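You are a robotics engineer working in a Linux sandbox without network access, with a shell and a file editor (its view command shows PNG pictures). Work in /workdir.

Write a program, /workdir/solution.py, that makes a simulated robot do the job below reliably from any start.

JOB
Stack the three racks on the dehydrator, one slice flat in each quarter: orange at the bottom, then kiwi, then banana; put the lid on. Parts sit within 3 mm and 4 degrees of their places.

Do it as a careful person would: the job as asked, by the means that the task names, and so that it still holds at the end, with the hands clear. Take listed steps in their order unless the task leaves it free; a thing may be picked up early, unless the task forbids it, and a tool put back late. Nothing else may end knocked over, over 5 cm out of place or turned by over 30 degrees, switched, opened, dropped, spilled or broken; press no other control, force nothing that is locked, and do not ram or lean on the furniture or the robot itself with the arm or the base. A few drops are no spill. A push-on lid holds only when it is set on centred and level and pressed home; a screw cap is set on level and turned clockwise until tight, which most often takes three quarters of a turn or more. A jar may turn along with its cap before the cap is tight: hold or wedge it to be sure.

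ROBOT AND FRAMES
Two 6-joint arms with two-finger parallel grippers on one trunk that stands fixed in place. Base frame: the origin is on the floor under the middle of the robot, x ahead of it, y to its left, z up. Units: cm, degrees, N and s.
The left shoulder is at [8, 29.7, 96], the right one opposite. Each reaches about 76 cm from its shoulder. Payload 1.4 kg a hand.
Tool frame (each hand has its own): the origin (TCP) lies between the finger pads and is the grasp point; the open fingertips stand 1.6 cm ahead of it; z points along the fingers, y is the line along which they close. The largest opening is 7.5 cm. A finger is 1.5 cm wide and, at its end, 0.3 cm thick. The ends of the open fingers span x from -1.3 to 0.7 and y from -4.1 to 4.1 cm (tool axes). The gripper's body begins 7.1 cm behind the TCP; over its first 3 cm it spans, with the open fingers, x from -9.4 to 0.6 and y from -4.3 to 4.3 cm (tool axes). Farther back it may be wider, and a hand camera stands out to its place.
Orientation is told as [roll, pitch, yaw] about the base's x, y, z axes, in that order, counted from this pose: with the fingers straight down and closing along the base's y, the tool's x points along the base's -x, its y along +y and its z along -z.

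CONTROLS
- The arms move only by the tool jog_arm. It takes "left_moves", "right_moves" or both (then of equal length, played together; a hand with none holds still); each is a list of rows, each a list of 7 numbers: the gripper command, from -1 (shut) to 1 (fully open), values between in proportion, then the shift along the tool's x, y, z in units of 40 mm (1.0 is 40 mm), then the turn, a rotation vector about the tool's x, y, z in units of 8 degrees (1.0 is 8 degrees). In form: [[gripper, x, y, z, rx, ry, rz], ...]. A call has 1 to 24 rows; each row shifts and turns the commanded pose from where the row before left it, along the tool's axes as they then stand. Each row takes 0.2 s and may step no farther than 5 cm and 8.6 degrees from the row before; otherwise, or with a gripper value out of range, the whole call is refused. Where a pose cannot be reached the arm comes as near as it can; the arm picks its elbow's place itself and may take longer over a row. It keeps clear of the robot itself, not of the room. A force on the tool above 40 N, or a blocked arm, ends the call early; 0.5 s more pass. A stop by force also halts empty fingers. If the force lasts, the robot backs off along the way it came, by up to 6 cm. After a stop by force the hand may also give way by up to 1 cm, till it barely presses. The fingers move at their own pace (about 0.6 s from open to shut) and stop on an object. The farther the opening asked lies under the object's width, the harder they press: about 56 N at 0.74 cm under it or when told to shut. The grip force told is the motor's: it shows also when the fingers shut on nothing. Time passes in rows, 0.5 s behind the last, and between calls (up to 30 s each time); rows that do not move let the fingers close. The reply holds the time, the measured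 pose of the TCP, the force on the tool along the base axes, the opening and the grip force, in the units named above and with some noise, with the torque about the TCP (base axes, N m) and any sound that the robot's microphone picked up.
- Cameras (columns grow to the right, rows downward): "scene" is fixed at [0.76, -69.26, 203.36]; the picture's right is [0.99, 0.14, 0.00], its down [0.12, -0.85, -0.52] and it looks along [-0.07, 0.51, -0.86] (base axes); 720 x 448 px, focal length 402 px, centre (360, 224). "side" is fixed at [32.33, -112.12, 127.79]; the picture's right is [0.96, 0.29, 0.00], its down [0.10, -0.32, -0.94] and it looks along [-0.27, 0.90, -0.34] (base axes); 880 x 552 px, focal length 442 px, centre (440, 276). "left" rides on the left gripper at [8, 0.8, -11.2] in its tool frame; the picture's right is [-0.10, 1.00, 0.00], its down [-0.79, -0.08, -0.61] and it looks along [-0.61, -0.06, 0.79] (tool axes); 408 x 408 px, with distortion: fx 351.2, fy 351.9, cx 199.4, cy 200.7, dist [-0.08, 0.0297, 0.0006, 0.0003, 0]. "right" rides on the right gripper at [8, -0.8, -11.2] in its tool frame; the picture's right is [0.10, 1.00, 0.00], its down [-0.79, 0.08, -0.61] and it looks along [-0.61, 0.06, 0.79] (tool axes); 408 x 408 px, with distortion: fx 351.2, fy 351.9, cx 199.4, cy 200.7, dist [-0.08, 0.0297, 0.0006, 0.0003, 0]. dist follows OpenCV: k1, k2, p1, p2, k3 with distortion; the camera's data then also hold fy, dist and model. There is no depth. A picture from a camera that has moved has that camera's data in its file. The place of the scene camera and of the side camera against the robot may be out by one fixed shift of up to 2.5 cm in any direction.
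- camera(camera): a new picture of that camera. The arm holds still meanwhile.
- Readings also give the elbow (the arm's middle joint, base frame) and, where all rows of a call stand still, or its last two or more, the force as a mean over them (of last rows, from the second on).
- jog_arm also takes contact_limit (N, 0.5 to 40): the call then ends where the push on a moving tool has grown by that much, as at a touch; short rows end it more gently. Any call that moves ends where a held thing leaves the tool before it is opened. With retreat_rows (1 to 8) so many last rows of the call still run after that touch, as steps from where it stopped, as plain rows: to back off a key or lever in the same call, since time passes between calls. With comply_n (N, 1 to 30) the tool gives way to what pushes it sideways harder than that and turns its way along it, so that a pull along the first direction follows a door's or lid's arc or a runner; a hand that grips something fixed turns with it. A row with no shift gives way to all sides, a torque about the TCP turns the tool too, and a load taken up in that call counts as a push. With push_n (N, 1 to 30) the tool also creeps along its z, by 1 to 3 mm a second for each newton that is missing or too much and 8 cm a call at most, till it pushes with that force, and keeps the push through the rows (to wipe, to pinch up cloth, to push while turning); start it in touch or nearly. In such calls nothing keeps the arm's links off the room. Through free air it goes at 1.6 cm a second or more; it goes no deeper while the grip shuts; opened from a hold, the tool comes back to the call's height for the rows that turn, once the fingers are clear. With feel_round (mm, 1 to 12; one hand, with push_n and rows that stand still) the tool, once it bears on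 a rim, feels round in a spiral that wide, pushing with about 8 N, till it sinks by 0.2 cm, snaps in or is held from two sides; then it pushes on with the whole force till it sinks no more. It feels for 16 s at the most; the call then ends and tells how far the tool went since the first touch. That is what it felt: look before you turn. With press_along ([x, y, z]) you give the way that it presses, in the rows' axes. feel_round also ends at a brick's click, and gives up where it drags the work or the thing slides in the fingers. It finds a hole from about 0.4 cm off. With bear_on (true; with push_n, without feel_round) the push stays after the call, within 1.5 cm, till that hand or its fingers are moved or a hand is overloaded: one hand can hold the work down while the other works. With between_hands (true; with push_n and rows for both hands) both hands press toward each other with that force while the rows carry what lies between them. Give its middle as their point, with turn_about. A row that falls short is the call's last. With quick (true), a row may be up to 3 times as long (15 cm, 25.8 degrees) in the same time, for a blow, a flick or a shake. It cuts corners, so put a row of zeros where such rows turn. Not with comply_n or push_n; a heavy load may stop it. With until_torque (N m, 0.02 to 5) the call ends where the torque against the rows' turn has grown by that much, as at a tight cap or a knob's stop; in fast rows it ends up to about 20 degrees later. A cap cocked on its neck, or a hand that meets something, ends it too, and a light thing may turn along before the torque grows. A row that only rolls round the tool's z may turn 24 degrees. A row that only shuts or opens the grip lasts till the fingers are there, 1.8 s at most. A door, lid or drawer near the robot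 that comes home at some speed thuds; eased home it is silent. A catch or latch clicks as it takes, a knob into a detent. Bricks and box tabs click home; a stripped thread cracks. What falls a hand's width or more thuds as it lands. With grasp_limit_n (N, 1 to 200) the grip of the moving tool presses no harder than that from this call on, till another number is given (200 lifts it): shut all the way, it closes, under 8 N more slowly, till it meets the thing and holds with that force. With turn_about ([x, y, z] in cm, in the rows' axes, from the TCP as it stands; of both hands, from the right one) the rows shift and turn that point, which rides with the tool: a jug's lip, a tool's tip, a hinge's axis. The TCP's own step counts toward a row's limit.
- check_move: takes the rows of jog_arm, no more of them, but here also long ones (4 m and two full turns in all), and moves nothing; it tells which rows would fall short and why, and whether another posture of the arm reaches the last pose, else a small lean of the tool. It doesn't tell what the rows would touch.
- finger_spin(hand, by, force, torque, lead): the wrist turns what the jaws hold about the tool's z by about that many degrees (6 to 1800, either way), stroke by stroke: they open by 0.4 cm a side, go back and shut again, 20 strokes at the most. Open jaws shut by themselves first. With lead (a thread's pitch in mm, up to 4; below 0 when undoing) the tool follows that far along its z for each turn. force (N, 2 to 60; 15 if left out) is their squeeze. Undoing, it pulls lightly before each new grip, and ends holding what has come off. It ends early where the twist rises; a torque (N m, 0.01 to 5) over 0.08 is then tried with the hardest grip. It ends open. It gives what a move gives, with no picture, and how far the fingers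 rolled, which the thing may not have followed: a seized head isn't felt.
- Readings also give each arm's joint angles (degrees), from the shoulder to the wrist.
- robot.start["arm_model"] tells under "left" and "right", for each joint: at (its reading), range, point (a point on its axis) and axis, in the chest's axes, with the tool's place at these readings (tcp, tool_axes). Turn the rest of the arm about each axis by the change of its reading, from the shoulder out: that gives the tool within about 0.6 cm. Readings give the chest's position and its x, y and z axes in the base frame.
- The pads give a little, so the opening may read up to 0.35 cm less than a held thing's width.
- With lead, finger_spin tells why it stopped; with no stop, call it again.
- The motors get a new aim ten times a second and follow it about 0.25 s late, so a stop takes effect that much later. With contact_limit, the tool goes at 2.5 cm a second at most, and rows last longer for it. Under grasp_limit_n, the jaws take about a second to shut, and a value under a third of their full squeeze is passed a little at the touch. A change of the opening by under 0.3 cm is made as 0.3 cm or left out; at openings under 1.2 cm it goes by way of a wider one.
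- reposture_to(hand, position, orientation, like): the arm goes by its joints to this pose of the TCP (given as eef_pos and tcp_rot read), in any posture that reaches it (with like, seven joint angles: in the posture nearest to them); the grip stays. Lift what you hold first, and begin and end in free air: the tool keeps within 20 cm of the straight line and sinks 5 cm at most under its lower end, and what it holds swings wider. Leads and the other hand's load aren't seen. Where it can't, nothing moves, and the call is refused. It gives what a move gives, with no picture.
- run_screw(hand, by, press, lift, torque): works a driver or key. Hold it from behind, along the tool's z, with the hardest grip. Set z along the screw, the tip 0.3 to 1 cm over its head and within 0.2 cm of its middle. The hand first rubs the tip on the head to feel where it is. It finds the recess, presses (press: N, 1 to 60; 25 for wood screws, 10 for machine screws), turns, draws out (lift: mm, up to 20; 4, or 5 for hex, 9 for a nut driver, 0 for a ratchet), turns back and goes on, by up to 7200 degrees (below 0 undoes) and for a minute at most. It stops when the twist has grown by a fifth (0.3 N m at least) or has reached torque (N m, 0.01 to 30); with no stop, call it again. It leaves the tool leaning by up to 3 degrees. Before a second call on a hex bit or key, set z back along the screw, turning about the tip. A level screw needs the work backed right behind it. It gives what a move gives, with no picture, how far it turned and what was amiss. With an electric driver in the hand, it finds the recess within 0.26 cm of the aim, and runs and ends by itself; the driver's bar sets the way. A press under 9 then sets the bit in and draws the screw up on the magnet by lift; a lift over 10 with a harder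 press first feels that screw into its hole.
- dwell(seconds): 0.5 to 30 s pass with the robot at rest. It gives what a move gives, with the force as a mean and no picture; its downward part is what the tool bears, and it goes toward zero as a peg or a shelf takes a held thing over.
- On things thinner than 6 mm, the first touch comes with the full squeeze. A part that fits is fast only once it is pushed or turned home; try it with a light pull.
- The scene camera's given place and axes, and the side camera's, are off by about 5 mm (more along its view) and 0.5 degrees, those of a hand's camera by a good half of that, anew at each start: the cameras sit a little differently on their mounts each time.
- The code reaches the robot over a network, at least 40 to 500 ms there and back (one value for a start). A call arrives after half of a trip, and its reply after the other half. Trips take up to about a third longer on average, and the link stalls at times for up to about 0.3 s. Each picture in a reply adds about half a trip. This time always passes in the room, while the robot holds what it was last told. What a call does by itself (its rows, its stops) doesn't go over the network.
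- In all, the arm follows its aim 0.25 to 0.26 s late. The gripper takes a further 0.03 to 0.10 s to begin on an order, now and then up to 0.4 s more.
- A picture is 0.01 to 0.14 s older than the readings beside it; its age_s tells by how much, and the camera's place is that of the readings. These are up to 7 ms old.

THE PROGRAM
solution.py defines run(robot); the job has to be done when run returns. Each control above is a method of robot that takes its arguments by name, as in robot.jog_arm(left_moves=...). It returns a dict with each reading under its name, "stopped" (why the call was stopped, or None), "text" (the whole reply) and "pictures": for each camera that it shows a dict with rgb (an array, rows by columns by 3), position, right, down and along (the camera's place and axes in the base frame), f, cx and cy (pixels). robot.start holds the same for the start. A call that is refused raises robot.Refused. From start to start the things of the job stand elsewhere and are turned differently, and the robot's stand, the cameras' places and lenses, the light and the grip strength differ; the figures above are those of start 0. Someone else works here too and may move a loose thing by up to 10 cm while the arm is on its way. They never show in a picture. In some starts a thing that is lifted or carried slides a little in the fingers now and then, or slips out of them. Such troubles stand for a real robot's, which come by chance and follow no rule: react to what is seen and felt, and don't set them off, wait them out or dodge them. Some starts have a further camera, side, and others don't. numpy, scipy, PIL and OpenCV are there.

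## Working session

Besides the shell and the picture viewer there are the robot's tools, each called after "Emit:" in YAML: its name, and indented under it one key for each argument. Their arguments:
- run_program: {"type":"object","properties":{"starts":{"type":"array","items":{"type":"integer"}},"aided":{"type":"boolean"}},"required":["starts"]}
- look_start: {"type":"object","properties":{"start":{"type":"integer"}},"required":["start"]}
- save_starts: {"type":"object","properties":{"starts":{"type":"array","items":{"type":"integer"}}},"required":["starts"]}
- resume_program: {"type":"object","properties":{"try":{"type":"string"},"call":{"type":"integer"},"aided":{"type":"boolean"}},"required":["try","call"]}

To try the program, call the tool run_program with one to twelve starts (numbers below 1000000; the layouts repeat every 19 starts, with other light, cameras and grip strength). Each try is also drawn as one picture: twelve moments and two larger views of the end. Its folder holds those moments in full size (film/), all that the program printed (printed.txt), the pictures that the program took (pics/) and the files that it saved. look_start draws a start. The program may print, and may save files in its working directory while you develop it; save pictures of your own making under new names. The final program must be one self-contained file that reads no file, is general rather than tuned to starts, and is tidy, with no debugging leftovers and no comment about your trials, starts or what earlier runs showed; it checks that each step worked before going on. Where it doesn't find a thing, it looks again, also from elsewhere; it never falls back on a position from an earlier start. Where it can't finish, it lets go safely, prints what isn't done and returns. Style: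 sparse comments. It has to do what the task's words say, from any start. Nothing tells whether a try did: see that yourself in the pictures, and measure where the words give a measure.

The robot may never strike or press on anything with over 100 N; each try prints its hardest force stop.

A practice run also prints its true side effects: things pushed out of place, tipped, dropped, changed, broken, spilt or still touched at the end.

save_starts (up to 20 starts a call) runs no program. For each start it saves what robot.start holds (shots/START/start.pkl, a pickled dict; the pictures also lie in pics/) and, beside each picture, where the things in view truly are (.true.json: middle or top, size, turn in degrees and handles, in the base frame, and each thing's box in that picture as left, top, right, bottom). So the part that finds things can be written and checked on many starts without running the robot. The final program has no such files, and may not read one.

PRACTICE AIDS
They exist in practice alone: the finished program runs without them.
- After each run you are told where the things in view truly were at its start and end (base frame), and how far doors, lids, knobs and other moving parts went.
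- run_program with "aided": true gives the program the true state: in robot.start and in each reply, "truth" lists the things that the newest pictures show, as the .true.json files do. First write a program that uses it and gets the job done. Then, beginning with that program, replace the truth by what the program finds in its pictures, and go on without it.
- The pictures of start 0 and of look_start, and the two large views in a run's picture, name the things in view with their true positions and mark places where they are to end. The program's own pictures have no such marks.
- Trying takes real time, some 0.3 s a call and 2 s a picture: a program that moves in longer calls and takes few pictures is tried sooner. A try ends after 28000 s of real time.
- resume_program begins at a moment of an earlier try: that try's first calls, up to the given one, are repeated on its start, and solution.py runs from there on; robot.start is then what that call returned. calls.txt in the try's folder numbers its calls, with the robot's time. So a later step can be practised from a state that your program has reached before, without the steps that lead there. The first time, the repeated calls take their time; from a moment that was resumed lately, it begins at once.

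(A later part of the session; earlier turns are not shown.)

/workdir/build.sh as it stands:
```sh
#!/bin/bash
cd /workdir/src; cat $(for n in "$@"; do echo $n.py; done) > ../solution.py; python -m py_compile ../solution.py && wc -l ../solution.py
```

View /workdir/v/g.png

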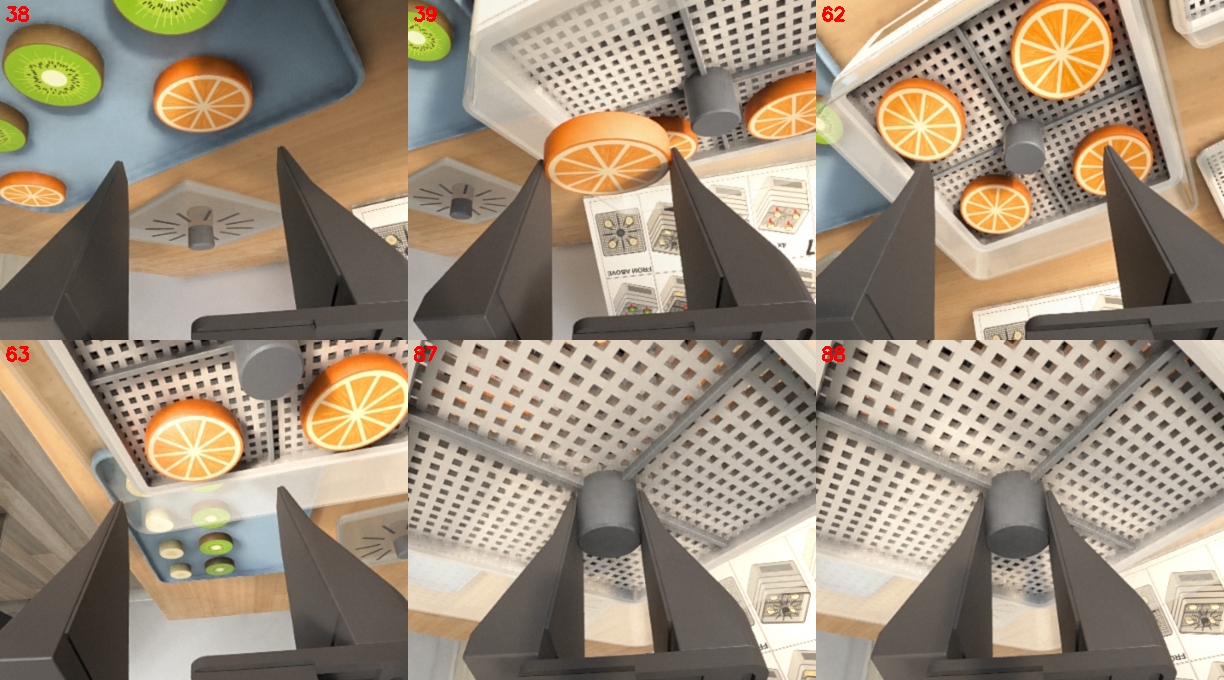

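```bash
cd /workdir && wc -l src/*.py && cat mk.sh && cat ed.py && ls runs | tail -30
```

```text
   249 src/arm.py
   100 src/dbg.py
    26 src/exp1.py
    27 src/exp10.py
    17 src/exp11.py
    28 src/exp12.py
    13 src/exp13.py
    46 src/exp2.py
    54 src/exp3.py
    11 src/exp4.py
     9 src/exp5.py
    17 src/exp6.py
    37 src/exp7.py
    49 src/exp8.py
    29 src/exp9.py
    47 src/exp_common.py
    87 src/find.py
   367 src/job.py
    74 src/job0.py
   158 src/kin.py
    42 src/models.py
   259 src/parts.py
   129 src/plan.py
   120 src/room.py
   204 src/see.py
   292 src/table.py
  2491 total
#!/bin/bash
cd /workdir; ./build.sh kin see models parts find arm room table plan job dbg "$@"
def sub(f,a,b,n=1):
    f=f if '/' in f else 'src/'+f+('' if f.endswith('.py') else '.py')
    s=open(f).read(); assert s.count(a)>=1,(f,a); open(f,'w').write(s.replace(a,b) if n==0 else s.replace(a,b,n))
016_start15
016_start16
016_start2
016_start4
016_start6
016_start9
017_start13
017_start16
017_start2
017_start5
018_start4
019_start4
020_start13
020_start16
020_start2
020_start4
020_start8
020_start9
021_start9
022_start13
022_start16
022_start2
022_start9
023_start0
023_start12
023_start13
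023_start15
023_start16
023_start4
023_start6
```

```bash
cd /workdir && cat src/kin.py src/see.py src/models.py
```

```text
import collections
import copy
import functools
import itertools
import math

import cv2
import numpy as np
from scipy import ndimage, optimize
from scipy.spatial.transform import Rotation

UP = np.array([0.0, 0.0, 1.0])
FINGERS_DOWN = np.diag([-1.0, 1.0, -1.0])


# ---------------------------------------------------------------- geometry

def rot(vector):
    return cv2.Rodrigues(np.asarray(vector, float).reshape(3, 1))[0]


def rotvec(matrix):
    return Rotation.from_matrix(matrix).as_rotvec()


def turn(degrees):
    return rot(UP * math.radians(degrees))


def pose(rotation=None, position=(0, 0, 0)):
    out = np.eye(4)
    if rotation is not None:
        out[:3, :3] = rotation
    out[:3, 3] = position
    return out


def inv(frame):
    return pose(frame[:3, :3].T, -frame[:3, :3].T @ frame[:3, 3])


def apply(frame, points):
    return np.asarray(points, float) @ frame[:3, :3].T + frame[:3, 3]


def shifted(frame, by):
    return pose(frame[:3, :3], frame[:3, 3] + np.asarray(by, float))


def wrap(angle, period=360.0):
    return (angle + period / 2) % period - period / 2


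def heading(vector):
    return math.degrees(math.atan2(vector[1], vector[0]))


def apart(a, b):
    return math.hypot(a[0] - b[0], a[1] - b[1])


def tilt(frame):
    return math.degrees(math.acos(min(frame[2, 2], 1.0)))


def levelled(frame):
    return pose(turn(heading(frame[:3, 0])), frame[:3, 3])


def on_ray(eye, point, height):
    """Where the ray from an eye through a point has that height."""
    return eye + (point - eye) * (height - eye[2]) / (point[2] - eye[2])


def tool_pose(position, yaw, lean):
    """Fingers leaning from straight down toward the heading `yaw`, closing level."""
    return pose(turn(yaw) @ rot([0, -math.radians(lean), 0]) @ FINGERS_DOWN, position)


def between(a, b, share):
    spin = rotvec(a[:3, :3].T @ b[:3, :3])
    return pose(a[:3, :3] @ rot(spin * share), a[:3, 3] + share * (b[:3, 3] - a[:3, 3]))


def distance(a, b):
    """Centimetres and degrees between two poses."""
    angle = np.linalg.norm(rotvec(a[:3, :3].T @ b[:3, :3]))
    return float(np.linalg.norm(a[:3, 3] - b[:3, 3])), math.degrees(angle)


class Kinematics:
    """Closed-form model of one arm: a swivel, three parallel joints and a two-axis wrist."""

    JOINTS = [0, 1, 3, 4, 5, 6]

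    def __init__(self, model, chest):
        def column(name):
            return np.array([model[name][j] for j in self.JOINTS], float)

        self.at, self.range = column("at"), column("range")
        self.points = apply(chest, column("point"))
        axes = column("axis") @ chest[:3, :3].T
        self.axes = axes / np.linalg.norm(axes, axis=1, keepdims=True)
        tool = Rotation.from_matrix(np.array(model["tool_axes"]).T).as_matrix()
        self.home = chest @ pose(tool, model["tcp"])
        self.foot = self.points[0]
        self.wrist = apply(inv(self.home), self._wrist_centre())
        self.shoulder_out = np.linalg.norm((self.points[1] - self.foot)[:2])
        self.upper, self.fore = np.linalg.norm(np.diff(self.points[1:4], axis=0), axis=1)
        self.link = np.linalg.norm(self._wrist_centre() - self.points[3])
        self.signs = np.sign([self.axes[0][2], 1, 1, 1, 1, 1])
        self.zero = self._angles(self.home)[0]
        for j in range(1, 6):
            nudged = self._angles(self.forward(self.at + np.eye(6)[j]))[0]
            self.signs[j] = np.sign(wrap(nudged[j] - self.zero[j]))

    def _wrist_centre(self):
        return self.points[4] + self.axes[4] * ((self.points[5] - self.points[4]) @ self.axes[4])

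    def frames(self, joints):
        out, frame = [], np.eye(4)
        for point, axis, angle in zip(self.points, self.axes, np.radians(joints - self.at)):
            spin = rot(axis * angle)
            frame = frame @ pose(spin, point - spin @ point)
            out.append(frame)
        return out

    def forward(self, joints):
        return self.frames(joints)[-1] @ self.home

    def _angles(self, tool):
        centre = apply(tool, self.wrist)
        swivel = heading(centre - self.foot)
        local = turn(-swivel) @ tool[:3, :3]
        along = local[:, 2]
        side = math.asin(np.clip(along[1], -1, 1))
        pitch = math.atan2(along[0], -along[2])
        radial = np.array([math.cos(pitch), 0, math.sin(pitch)])
        roll = math.atan2(radial @ local[:, 1], -radial @ local[:, 0])
        out = np.linalg.norm((centre - self.foot)[:2]) - self.shoulder_out - self.link * math.sin(pitch)
        up = centre[2] - self.points[1][2] + self.link * math.cos(pitch)
        span = math.hypot(out, up)
        cosine = (span ** 2 - self.upper ** 2 - self.fore ** 2) / (2 * self.upper * self.fore)
        bend = math.acos(np.clip(cosine, -1, 1))
        lift = math.atan2(up, out) + math.atan2(self.fore * math.sin(bend), self.upper + self.fore * math.cos(bend))
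        angles = [swivel, *np.degrees([lift, bend, pitch - lift + bend, side, roll])]
        return np.array(angles), self.upper + self.fore - span

    def inverse(self, tool):
        """Joint readings for a pose, and the centimetres of reach left over."""
        angles, slack = self._angles(tool)
        return self.at + self.signs * wrap(angles - self.zero), slack

    def margin(self, tool):
        """How far a pose lies inside the workspace, in centimetres or fifths of degrees."""
        joints, slack = self.inverse(tool)
        room = np.minimum(joints - self.range[:, 0], self.range[:, 1] - joints).min()
        return min(slack, room / 5)


# ---------------------------------------------------------------- pictures

EDGE, LINE, BORDER = 0, 1, 2


def smooth(image, spread):
    return cv2.GaussianBlur(image.astype(np.float32), (0, 0), spread, borderType=cv2.BORDER_CONSTANT)


def correlate(image, kernel):
    return cv2.filter2D(image, -1, kernel.astype(np.float32), borderType=cv2.BORDER_CONSTANT)


class View:
    """A picture with its lens, the camera's pose in the room and the pixels that show the room."""

    def __init__(self, picture, frame, cast=1):
        self.rgb = np.asarray(picture["rgb"], np.float32) / cast
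        self.gray = self.rgb.mean(axis=2)
        self.focal = np.array([picture["f"], picture.get("fy", picture["f"])], float)
        self.centre = np.array([picture["cx"], picture["cy"]], float)
        self.dist = np.array(picture.get("dist", np.zeros(5)), float)
        self.frame = frame
        self.free = np.zeros(self.gray.shape, np.uint8)
        self.free[2:-2, 2:-2] = 1

    def pixels(self, points):
        """Pixels of points given in the camera's axes."""
        flat = np.clip(points[..., :2] / np.maximum(points[..., 2:], 0.1), -3, 3)
        x, y = flat[..., 0], flat[..., 1]
        k1, k2, p1, p2, k3 = self.dist
        r2 = x * x + y * y
        gain = 1 + r2 * (k1 + r2 * (k2 + r2 * k3))
        bent = np.stack([x * gain + 2 * p1 * x * y + p2 * (r2 + 2 * x * x),
                         y * gain + p1 * (r2 + 2 * y * y) + 2 * p2 * x * y], axis=-1)
        return bent * self.focal + self.centre

    def sample(self, image, pixels):
        grid = pixels.reshape(len(pixels), -1, 2).astype(np.float32)
        mode = cv2.INTER_NEAREST if image.dtype == np.uint8 else cv2.INTER_LINEAR
        out = cv2.remap(image, grid[..., 0], grid[..., 1], mode)
        return out.reshape(pixels.shape[:-1] + image.shape[2:])

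    def shows(self, points):
        return bool(self.sample(self.free, self.pixels(apply(inv(self.frame), points))[None]).all())

    def colours(self, points):
        """The colours of those points of the room that are in view."""
        spots = self.pixels(apply(inv(self.frame), points))[None]
        return self.sample(self.rgb, spots)[self.sample(self.free, spots) > 0]

    def darkness(self, points):
        """For each trial, how much darker its first set of points is than the sets beside it."""
        spots = self.pixels(points)
        shown, gray = self.sample(self.free, spots).all(axis=1), self.sample(self.gray, spots)
        return (np.clip((gray[:, 1:].mean(axis=1) - gray[:, 0]) / (gray.mean(axis=1) + 10), -0.3, 0.3) * shown).sum(axis=1)

    def grain(self, local, steps, spread):
        """A grid on a part's face, and the fine changes of brightness over it."""
        grid = np.stack(np.broadcast_arrays(steps[:, None], steps, 0.0), axis=-1)
        spots = self.pixels(apply(local, grid))
        logs, shown = np.log(self.sample(self.gray, spots) + 10), self.sample(self.free, spots)
        return grid, np.clip(logs - smooth(logs * shown, spread) / (smooth(shown, spread) + 1e-3), -0.3, 0.3) * shown

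    def hide(self, points, margin=3):
        """Masks the convex hull of points given in the camera's axes."""
        hull = cv2.convexHull(np.round(self.pixels(points)).astype(np.int32))
        self.free = self.free.copy()
        cv2.fillConvexPoly(self.free, hull, 0)
        cv2.polylines(self.free, [hull], True, 0, 2 * margin + 1)

    def hide_slice(self, fruit, frame):
        rims = [circle(fruit.radius + 0.15, z) for z in (0, -fruit.origin)]
        self.hide(apply(inv(self.frame) @ frame, np.vstack(rims)))


def marks(points, across, kind=EDGE, width=0.0, along=None):
    """Rows of point, direction across (to the brighter side), direction along, kind and width."""
    points = np.atleast_2d(points)
    across = np.broadcast_to(across, points.shape)
    along = np.cross(UP, across) if along is None else np.broadcast_to(along, points.shape)
    return np.column_stack([points, across, along, np.full(len(points), kind), np.full(len(points), width)])


def fourfold(rows):
    spins = [turn(90 * k).T for k in range(4)]
    return np.vstack([np.column_stack([rows[:, :3] @ s, rows[:, 3:6] @ s, rows[:, 6:9] @ s, rows[:, 9:]])
                      for s in spins])


def square_marks(half, z, outward, kind=EDGE, span=None, count=14):
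    span = half - 0.5 if span is None else span
    points = [[half, y, z] for y in np.linspace(-span, span, count)]
    return fourfold(marks(points, [outward, 0.0, 0.0], kind))


def square_grid(steps, z=0.0):
    return np.array([[x, y, z] for x in steps for y in steps])


def circle(radius, z, count=24):
    angles = np.arange(count) * 2 * math.pi / count
    return np.column_stack([radius * np.cos(angles), radius * np.sin(angles), np.full(count, z)])


def trace(view, local, rows, reach, limit=None):
    """Searches across each mark. Gives the normals, the pixels found, their contrast and what was in view."""
    points = rows[:, :3]
    here = view.pixels(apply(local, points))
    along = view.pixels(apply(local, points + 0.1 * rows[:, 6:9])) - here
    along /= np.linalg.norm(along, axis=1, keepdims=True) + 1e-9
    normal = along[:, ::-1] * [1, -1]
    scale = 10 * np.sum(normal * (view.pixels(apply(local, points + 0.1 * rows[:, 3:6])) - here), axis=1)
    normal *= np.where(scale < 0, -1, 1)[:, None]
    scale = np.abs(scale)
    kind = rows[:, 9]
    gap = np.where(kind == LINE, np.maximum(rows[:, 10] * scale, 1.8), 1.25)
    steps = np.arange(-reach - 0.5, reach + 0.6, 0.5)
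    offsets = steps[None, :, None] + gap[:, None, None] * np.array([-0.8, -0.35, 0, 0.35, 0.8])
    spots = here[:, None, None] + offsets[..., None] * normal[:, None, None]
    shown = view.sample(view.free, spots).all(axis=2)
    taps = sum(view.sample(view.rgb, spots + t * along[:, None, None]) for t in (-0.8, 0, 0.8)) / 3
    before, middle, after = taps[:, :, 0], taps[:, :, 1:-1].mean(axis=2), taps[:, :, -1]
    step = (after - before).mean(axis=2)
    dip = (after + before - 2 * middle).mean(axis=2) / 2
    change = np.sqrt(((after - before) ** 2).mean(axis=2))
    level = (after + before).mean(axis=(1, 2)) / 2 + 15
    answer = np.choose(kind.astype(int)[:, None], [step, dip, change]) / level[:, None]
    peaks = np.zeros_like(shown)
    peaks[:, 1:-1] = (answer[:, 1:-1] >= answer[:, :-2]) & (answer[:, 1:-1] > answer[:, 2:])
    if limit is not None:
        peaks &= np.abs(steps) <= np.maximum(limit * scale, 1)[:, None]
    merit = np.where(peaks & shown, answer * np.exp(-0.4 * (steps / reach) ** 2), 0)
    best = np.clip(merit.argmax(axis=1), 1, len(steps) - 2)
    left, top, right = (answer[np.arange(len(rows)), best + k] for k in (-1, 0, 1))
    offset = steps[best] + 0.25 * np.clip((right - left) / np.maximum(2 * top - left - right, 1e-6), -1, 1)
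    contrast = np.where(merit.max(axis=1) > 0, top, 0)
    visible = shown[:, len(steps) // 2] & ((kind != LINE) | (rows[:, 10] * scale > 0.9))
    return normal, here + offset[:, None] * normal, contrast * visible, visible


def nudge(frame, twist):
    return frame @ pose(rot(twist[3:]), twist[:3])


def twist_between(a, b):
    step = inv(a) @ b
    return np.concatenate([step[:3, 3], rotvec(step[:3, :3])])


class Fit:
    """The pose of a thing in a camera's axes, refined on the marks of its model."""

    def __init__(self, view, local, slack_cm=2.0, slack_deg=4.0):
        self.view, self.local, self.guess = view, local, local
        self.prior = np.diag(np.concatenate([np.full(3, slack_cm), np.radians(slack_deg) * np.ones(3)]) ** -2.0)
        self.info = np.zeros((6, 6))
        self.share, self.count = 0.0, 0

    @property
    def eye(self):
        return inv(self.local)[:3, 3]

    @property
    def frame(self):
        return self.view.frame @ self.local

    def turned(self, degrees):
        """The same fit, told for the part turned about its upright."""
        spin = np.kron(np.eye(2), turn(degrees))
        self.local, self.info = self.local @ pose(turn(degrees)), spin.T @ self.info @ spin
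        return self

    def turned_toward(self, yaw, period):
        spin = yaw - heading(self.frame[:3, 0])
        return self.turned(spin - wrap(spin, period))

    def refine(self, rows, reach, limit=None, faint=0.06, uneven=0.0):
        """Searches `reach` pixels and `limit` cm round each mark; the part may differ from its model by `uneven` cm."""
        if not len(rows):
            self.share, self.count = 0.0, 0
            return self
        normal, found, contrast, visible = trace(self.view, self.local, rows, reach, limit)
        keep = contrast > faint
        points, normal, found = rows[keep, :3], normal[keep], found[keep]
        trust = np.minimum(contrast[keep] / (2.5 * faint), 1.0)

        def misfit(local):
            return np.sum(normal * (self.view.pixels(apply(local, points)) - found), axis=1)

        uneven *= self.view.focal[0] / self.local[2, 3]
        for spread in np.geomspace(max(reach / 2, 0.6, uneven), max(reach / 6, 0.5, uneven), 5):
            error = misfit(self.local)
            slope = np.column_stack([(misfit(nudge(self.local, d)) - error) / 1e-4 for d in np.eye(6) * 1e-4])
            weight = trust / (1 + (error / spread) ** 2) ** 2
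            weight *= min(1.0, 60 / max(weight.sum(), 1)) / spread ** 2
            self.info = slope.T @ (slope * weight[:, None])
            pull = slope.T @ (weight * error) + self.prior @ twist_between(self.guess, self.local)
            self.local = nudge(self.local, -np.linalg.solve(self.info + self.prior, pull))
        self.count = int(np.sum(np.abs(misfit(self.local)) < math.hypot(0.9, uneven)))
        self.share = self.count / max(int(visible.sum()), 1)
        return self


# ---------------------------------------------------------------- the hand as its camera sees it

FINGER_BACK = np.array([[0.65, 0, 1.6], [-0.42, 0, 1.6], [-3.8, 0, -3.26]])
FINGER_FRONT = np.array([[0.65, 0.3, 1.6], [0.65, 0.74, -0.95], [0.65, 2.1, -4.1]])


def finger(points, gap, side):
    return (np.asarray(points, float) + [0, gap / 2, 0]) * [1, side, 1]


def finger_marks(gap):
    rows = []
    for side in (-1, 1):
        for outline, outward in ((FINGER_BACK, -side), (FINGER_FRONT, side)):
            corners = finger(outline, gap, side)
            for a, b in zip(corners, corners[1:]):
                rows.append(marks(np.linspace(a, b, 10)[1:-1], [0.0, outward, 0.0], EDGE, along=b - a))
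        rows.append(marks(finger([[0.65, y, 1.6] for y in (0.1, 0.15, 0.2)], gap, side), UP, EDGE, along=[0, 1, 0]))
    return np.vstack(rows)


def hide_hand(view, mount, gap, margin=3):
    to_camera = inv(mount)
    for side in (-1, 1):
        tip = [*FINGER_BACK, *FINGER_FRONT[:2]]
        root = [FINGER_BACK[2], [-6, 0, -6.3], *FINGER_FRONT[1:], [0.65, 3.1, -6.3]]
        for part in (tip, root):
            view.hide(apply(to_camera, finger(part, gap, side)), margin)
    view.hide(apply(to_camera, [[0.65, y, z] for y in (-8, 0, 8) for z in (-6.0, -9.0)]), margin)


def find_mount(pictures, mount, gap):
    """The camera's true place on the hand, from the outline of the fingers."""
    brightest = np.max([picture["rgb"] for picture in pictures], axis=0)
    view = View({**pictures[0], "rgb": brightest}, mount)
    view.rgb = np.minimum(view.rgb, 1.1 * np.percentile(view.gray[:140], 50))
    fit = Fit(view, inv(mount), 0.6, 0.3)
    for reach in (32, 20, 10, 5, 2.5):
        fit.refine(finger_marks(gap), reach)
    return inv(fit.local), fit.share
```

```bash
cd /workdir && cat src/parts.py src/find.py
```

```text
# ---------------------------------------------------------------- the parts and how each is measured

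HALF = 9.0


def block(half_x, half_y, top, x=0.0, y=0.0, radius=0.0, floor=False):
    """An upright solid with a rounded rectangle for its outline. The fingertips may come close to a floor."""
    return [x, y, half_x, half_y, radius, top, floor]


def fence(half_x, half_y, thickness, top):
    t = thickness / 2
    return [solid for s in (-1, 1) for solid in (block(t, half_y, top, x=s * (half_x - t)),
                                                  block(half_x, t, top, y=s * (half_y - t)))]


def hue(rgb):
    logs = np.log(rgb + 0.01)
    return logs[..., :2] - logs[..., 1:]


def tone(rgb):
    rgb = np.maximum(rgb, 0)
    return np.concatenate([hue(rgb), 0.5 * np.log(rgb[..., 1:2] + 0.01)], axis=-1)


def in_sight(points, eye, walls=None, post=None):
    """Which floor points neither a square wall (half, height) nor a central post (radius, height) hides."""
    flat = points[:, :2]
    run = (eye[:2] - flat) / max(eye[2], 0.1)
    seen = np.ones(len(points), bool)
    if walls:
        seen &= np.abs(flat + run * walls[1]).max(axis=1) < walls[0]
    if post:
        for height in np.linspace(0, post[1], 9):
            seen &= np.linalg.norm(flat + run * height, axis=1) > post[0]
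    return seen


class Base:
    """Its origin is the middle of the dark plate."""

    name, origin, top, period, pattern = "dehydrator", 7.33, 1.17, 90, 8.8
    solids = [block(HALF, HALF, 0, floor=True), *fence(HALF, HALF, 0.4, top)]

    @staticmethod
    def shade(x, y):
        return np.where(np.maximum(abs(x), abs(y)) < 7.5, 0.3, 1.0)

    @staticmethod
    def marks(eye, rings, outline=False):
        rows = [marks(circle(1.4 + 0.762 * k, 0, 12 + 3 * k), circle(1, 0, 12 + 3 * k), LINE, 0.37) for k in range(rings)]
        rows = np.vstack(rows + outline * [square_marks(7.5, 0, 1)])
        return rows[in_sight(rows, eye, walls=(8.55, 1.17))]

    @staticmethod
    def lock(view, local):
        """Moves a pose on to the middle of the rings, and to the distance that their size tells."""
        grid, grain = view.grain(local, np.arange(-80, 81) * 0.1, 4)
        best = -math.inf, local
        for scale in np.geomspace(0.62, 1.6, 25):
            out = np.linalg.norm(grid[28:-28, 28:-28], axis=-1) / scale
            score = correlate(grain, -np.cos(2 * math.pi * (out - 1.4) / 0.762) * (abs(out - 2.16) < 1.14)) / scale ** 2
            if score.max() > best[0]:
                best = score.max(), pose(local[:3, :3], apply(local, grid.reshape(-1, 3)[score.argmax()]) / scale)
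        return best[1]

    @classmethod
    def measure(cls, view, guess):
        fit = Fit(view, cls.lock(view, inv(view.frame) @ guess), 3, 6)
        for count in (2, 3, 4, 6, 8):
            fit.refine(cls.marks(fit.eye, count), 5, limit=0.3)
        edge = np.array([square_marks(half, 0, 1, span=7)[:, :3] for half in (7.3, 7.7)])
        yaws = np.arange(-15, 15.1, 0.5)
        yaw = yaws[view.darkness(np.array([apply(fit.local @ pose(turn(yaw)), edge) for yaw in yaws])).argmax()]
        fit = Fit(view, fit.local @ pose(turn(yaw)), 3, 6)
        for reach in (4, 2, 1.5):
            fit.refine(cls.marks(fit.eye, 8, outline=True), reach, limit=0.3)
        return fit if fit.share > 0.7 and fit.count > 80 else None

    @staticmethod
    def cast(fit):
        """The colour of white in this picture, judged by the slate-grey plate."""
        plate = np.vstack([circle(radius, 0, 30) for radius in np.arange(0.5, 7, 0.15)])
        colour = fit.view.colours(apply(fit.frame, plate)).mean(axis=0) / [0.975, 1, 1.067]
        return (colour / colour[1]).astype(np.float32)


class Rack:
    """Its origin is the middle of the top of the floor."""

    name, origin, top, period, pattern = "rack", 0.4, 3.6, 90, 6.8
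    post, pitch = (1.3, 2.65), 0.7
    width, spare, ease, bite, squeeze, hold = 2.6, 2.9, 0.6, 1.3, 30, 0.6
    quarters = square_grid([-4.38, 4.38])
    lattice = square_grid(np.arange(-10.5, 11) * pitch)
    solids = [block(HALF, HALF, 0, floor=True), *fence(HALF, HALF, 0.4, top), *fence(HALF, HALF, 0.9, 0.6),
              block(HALF, 0.13, 0.4), block(0.13, HALF, 0.4), block(0, 0, post[1], radius=post[0])]

    @staticmethod
    def shade(x, y):
        return np.where((np.hypot(x, y) < 1.5) | (np.minimum(abs(x), abs(y)) < 0.25), 0.6, 1.0)

    @classmethod
    def holes(cls, eye):
        points = cls.lattice
        seen = in_sight(points, eye, walls=(7.8, 0.7), post=(1.6, 3.0))
        run = (eye[:2] - points[:, :2]) / max(eye[2], 0.1)
        for height in (0, 0.25, 0.5):
            seen &= np.abs(points[:, :2] + run * height).min(axis=1) > 0.33
        return points[seen]

    @staticmethod
    def marks(holes):
        return np.vstack([marks(holes, across, LINE, 0.33) for across in np.eye(3)[:2]])

    @classmethod
    def lock(cls, view, local):
        """Moves a pose on to the lattice of holes where that shows best; its origin then lies in that patch."""
        grid, grain = view.grain(local, np.arange(-56, 57) * cls.pitch / 4, 2)
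        best = -1, local
        for yaw in range(-9, 10, 3):
            angles = np.moveaxis(grid @ turn(yaw), -1, 0)[:2] * 2 * math.pi / cls.pitch
            waves = np.array([smooth(grain * np.cos(a), 7) + 1j * smooth(grain * np.sin(a), 7) for a in angles])
            strength = abs(waves).min(axis=0)
            i, j = np.unravel_index(strength.argmax(), strength.shape)
            if strength[i, j] > best[0]:
                crossing = np.angle(waves[:, i, j]) + 2 * math.pi * np.round(angles[:, i, j] / (2 * math.pi))
                best = strength[i, j], local @ pose(turn(yaw)) @ pose(None, [*crossing * cls.pitch / (2 * math.pi), 0])
        return best

    @classmethod
    def centred(cls, view, local):
        """Shifts a pose by whole holes to where the ribs, the hub and the frame show best."""
        shifts = square_grid(np.arange(-11, 12) * cls.pitch)

        def contrast(dark, beside):
            return view.darkness(apply(local, shifts[:, None, None] + np.stack([dark, *beside])))

        ribs = fourfold(marks([[k * cls.pitch, 0, 0.2] for k in range(3, 12)], [0.0, 1.0, 0.0]))
        score = contrast(ribs[:, :3], [ribs[:, :3] * [1, 1, 0] + side * cls.pitch * ribs[:, 3:6] for side in (-1, 1)])
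        ring = circle(1, 0, 36)
        ring[:, 2] = np.where(ring @ inv(local)[:3, 3] < 0, cls.post[1], 0)
        score += contrast(ring, [ring * [radius, radius, 1] for radius in (1.45, 1.6, 1.75, 1.9)])
        edge = square_marks(8.1, 0.6, 1, span=7, count=41)
        score += contrast(edge[:, :3] - edge[:, 3:6] / 4, [edge[:, :3] + edge[:, 3:6] / 4]) / 4
        return score.max(), local @ pose(None, shifts[score.argmax()])

    @classmethod
    def measure(cls, view, guess):
        strength, local = cls.lock(view, inv(view.frame) @ guess)
        if strength < 0.008:
            return None
        fit = Fit(view, local, 1, 4)
        for radius in (1.8, 2.6, 3.6, 5, 7):
            fit.refine(cls.marks(cls.lattice[np.linalg.norm(cls.lattice, axis=1) < radius]), 5, limit=0.3)
        likeness, local = cls.centred(view, fit.local)
        fit = Fit(view, local, 1, 4)
        for reach in (4, 3, 2):
            fit.refine(cls.marks(cls.holes(fit.eye)), reach, limit=0.3)
        fit.lead = strength, likeness
        return fit if likeness > 8 and fit.share > 0.6 and fit.count > 60 else None


class Lid:
    """Its origin is the middle of the top of the plate."""

    name, origin, top, period, pattern = "lid", 1.45, 0.0, 30, 7.5
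    post, inner, outer = (1.46, 2.4), 3.18, 6.65
    width, spare, ease, bite, squeeze, hold = 2.92, 2.6, 0.6, 1.5, 30, 0.8
    solids = [block(HALF, HALF, 0, floor=True), block(0, 0, post[1], radius=post[0])]

    @classmethod
    def shade(cls, x, y):
        out = np.hypot(x, y)
        aside = out * np.radians(abs(wrap(np.degrees(np.arctan2(y, x)), 30)))
        return np.select([out < 1.5, (out > cls.inner) & (out < cls.outer) & (aside < 0.16)], [0.7, 0.5], 1.0)

    @classmethod
    def marks(cls, eye):
        rows = []
        for out in circle(1, 0, 12):
            rows.append(marks(np.outer(np.linspace(cls.inner + 0.4, cls.outer - 0.4, 6), out), np.cross(UP, out), LINE, 0.3))
            rows += [marks(out * cls.inner, -out, EDGE), marks(out * cls.outer, out, EDGE)]
        rows = np.vstack(rows)
        return rows[in_sight(rows, eye, post=(1.9, 2.6))]

    @classmethod
    def measure(cls, view, guess):
        fit = Fit(view, inv(view.frame) @ guess, 1.5, 4)
        for reach in (14, 8, 5, 3, 2):
            fit.refine(cls.marks(fit.eye), reach, limit=0.9, faint=0.08)
        if fit.share < 0.7 or fit.count < 30:
            return None

        def outline(degrees):
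            bands = np.array([square_marks(half, 0, 1, span=8, count=33)[:, :3] for half in (8.5, 10.2)])
            spots = view.pixels(apply(fit.local @ pose(turn(degrees)), bands))
            inside, outside = tone(view.sample(view.rgb, spots) / 255)
            steps = (outside - inside)[view.sample(view.free, spots).all(axis=0)]
            return np.linalg.norm(steps.sum(axis=0)) / (len(steps) + 10)

        fit.lead = [outline(d) for d in (0, 30, -30)]
        return fit.turned(max((0, 30, -30), key=outline))


class Tray:
    """Its origin lies on the table under its middle."""

    name, floor = "tray", 0.5

    def __init__(self, half_x, half_y):
        self.half = np.array([half_x, half_y])
        self.solids = [block(half_x, half_y, self.floor, floor=True), *fence(half_x, half_y, 0.9, 1.1)]

    @staticmethod
    def colour(rgb):
        red, green = np.moveaxis(hue(rgb), -1, 0)
        return (red < -0.09) & (green < -0.05)


class Fruit:
    """A kind of slice. Its origin is the middle of the upper face."""

    spare = 1.1

    def __init__(self, name, radius, thickness, ease, bite, squeeze, hue, leeway, flesh=None):
        self.name, self.radius, self.origin, self.flesh = name, radius, thickness, flesh
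        self.width, self.ease, self.bite, self.squeeze, self.hold = 2 * radius, ease, bite, squeeze, 0.5 - thickness
        self.hue, self.leeway = np.array(hue), np.array(leeway)
        self.solids = [block(0, 0, 0, radius=radius)]

    def marks(self, eye, gap):
        """The edge of the flesh inside the peel, or else the outline of the whole slice."""
        out = circle(1, 0, 48)
        rim = out * [1, gap / self.width, 1]
        if self.flesh:
            return marks(self.flesh[0] * rim, -out)
        return marks(self.radius * rim - np.outer(out @ eye > self.radius, self.origin * UP), -out, BORDER)

    def measure(self, view, guess, gap=None):
        """With a gap, the slice is held: squashed along its y, and free to swing about it."""
        tinted = copy.copy(view)
        if self.flesh:
            tinted.rgb = np.maximum(view.rgb @ np.float32(self.flesh[1]), 0)[..., None].repeat(3, axis=2)
        else:
            tinted.rgb = 100 + tone(smooth(view.rgb, 0.7) / 255 + 0.06) * np.float32([100, 100, 30])
        fit = Fit(tinted, inv(view.frame) @ guess, [1, 1, 0.4], [0.5, 4 if gap else 0.5, 0.5])
        for reach, limit in ((14, 0.7), (8, 0.4), (5, 0.25), (4, 0.2)):
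            fit.refine(self.marks(fit.eye, gap or self.width), reach, limit=limit, faint=0.03, uneven=0.03 * self.radius)
        return fit if fit.share > 0.65 and fit.count >= 16 else None


ORANGE = Fruit("orange", 2.75, 1.1, 0.42, 0.45, 1.5, (0.27, 0.55), (0.18, 0.25), flesh=(2.57, (0, 1, 0)))
KIWI = Fruit("kiwi", 2.3, 1.1, 0.32, 0.6, 1.0, (-0.22, 0.85), (0.15, 0.42), flesh=(2.19, (-0.6, 1.6, -0.8)))
BANANA = Fruit("banana", 1.65, 1.3, 0.33, 0.47, 1.0, (0.03, 0.18), (0.12, 0.2))
FRUITS = (ORANGE, KIWI, BANANA)


# ---------------------------------------------------------------- searching a picture

CELL = 0.25


def detail(gray, known):
    """Log brightness without the finest grain and the slow shading."""
    logs = np.log(gray + 0.03) * known
    fine, broad = (smooth(logs, cm / CELL) / (smooth(known, cm / CELL) + 1e-3) for cm in (0.28, 1.5))
    return ((fine - broad) * known).astype(np.float32)


class Overhead:
    """A picture redrawn from above, on the level square round a point."""

    def __init__(self, view, centre, half):
        count = 2 * round(half / CELL)
        self.corner = np.asarray(centre, float) - np.array([1, 1, 0]) * (count - 1) * CELL / 2
        steps = (np.arange(2 * count) - 0.5) * CELL / 2
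        points = self.corner + np.stack(np.broadcast_arrays(steps[:, None], steps, 0.0), axis=-1)
        pixels = view.pixels(apply(inv(view.frame), points))
        rays = view.frame[:3, 3] - points
        shown = view.sample(view.free, pixels) * (rays[..., 2] > 0.2 * np.linalg.norm(rays, axis=-1))

        def halve(image):
            return cv2.resize(image.astype(np.float32), (count, count), interpolation=cv2.INTER_AREA)

        self.rgb = halve(view.sample(view.rgb, pixels)) / 255
        self.known = (halve(shown) > 0.9).astype(np.float32)

    def peaks(self, score, least, apart):
        tops = (score > least) & (score == ndimage.maximum_filter(score, 2 * round(apart / CELL) + 1))
        cells = sorted(map(tuple, np.argwhere(tops)), key=lambda cell: -score[cell])
        return [(cell, self.corner + np.array([*cell, 0]) * CELL) for cell in cells]


@functools.lru_cache(maxsize=None)
def templates(kind):
    steps = np.arange(-48, 49) * CELL
    fine = (steps[:, None] + np.array([-1, 0, 1]) * CELL / 3).ravel()
    grid = np.stack(np.broadcast_arrays(fine[:, None], fine, 0.0), axis=-1)
    yaws, shapes, areas = np.arange(0, kind.period, kind.period / 18 if kind.period > 30 else 2.5), [], []
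    for yaw in yaws:
        x, y, _ = np.moveaxis(grid @ turn(yaw), -1, 0)
        gray, area = (cv2.resize(image.astype(np.float32), (97, 97), interpolation=cv2.INTER_AREA)
                      for image in (kind.shade(x, y), np.maximum(abs(x), abs(y)) < kind.pattern))
        shapes.append(detail(gray, area))
        areas.append(area)
    return yaws, shapes, np.mean(areas, axis=0), np.mean(np.square(shapes), axis=0)


def spot(kind, view, centre, half, least=0.3):
    """Rough poses of the parts of one kind within `half` of a point at their height, the likeliest first."""
    above = Overhead(view, centre, half + HALF)
    yaws, shapes, area, power = templates(kind)
    image = detail(above.rgb.mean(axis=2), above.known)
    matches = np.array([correlate(image, shape) for shape in shapes])
    shown = correlate(above.known, power) / power.sum()
    energy = correlate(image ** 2 + 4e-4 * above.known, area)
    score = matches.max(axis=0) / np.sqrt(np.maximum(energy * power.sum(), 1e-3)) * (shown > 0.4)
    return [(score[cell], pose(turn(yaws[matches[:, cell[0], cell[1]].argmax()]), point))
            for cell, point in above.peaks(score, least, 6) if np.abs(point - centre).max() <= half]


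def spot_slices(fruit, view, centre, half):
    """Rough middles of discs of a fruit's size and colour that stand out all round, the likeliest first."""
    above = Overhead(view, centre, half + 4)
    steps = np.arange(-16, 17) * CELL
    out, bearing = np.hypot(steps[:, None], steps), np.degrees(np.arctan2(steps, steps[:, None]))

    def mean(mask):
        share = correlate(above.known, mask / mask.sum())
        return correlate(above.rgb * above.known[..., None], mask / mask.sum()) / (share[..., None] + 1e-4), share

    inside, shown = mean(out < 0.9 * fruit.radius)
    face, steps_out = tone(inside), []
    for sector in range(0, 360, 45):
        wedge = abs(wrap(bearing - sector)) < 22.5
        (near, _), (far, share) = (mean(wedge & (abs(out - fruit.radius - by) < 0.3)) for by in (-0.5, 0.4))
        step = np.linalg.norm(tone(far) - face, axis=-1) - np.linalg.norm(tone(near) - face, axis=-1)
        steps_out.append(np.where(share > 0.5, 0.5 * np.tanh(2 * step), 0.02))
    off = np.linalg.norm((face[..., :2] - fruit.hue) / fruit.leeway, axis=-1)
    score = np.sort(steps_out, axis=0)[1:6].mean(axis=0) * np.clip(1.5 - off, 0, 1) * (shown > 0.7)
    return [(score[cell], pose(None, point)) for cell, point in above.peaks(score, 0.08, fruit.radius)
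            if np.abs(point - centre).max() <= half]
```

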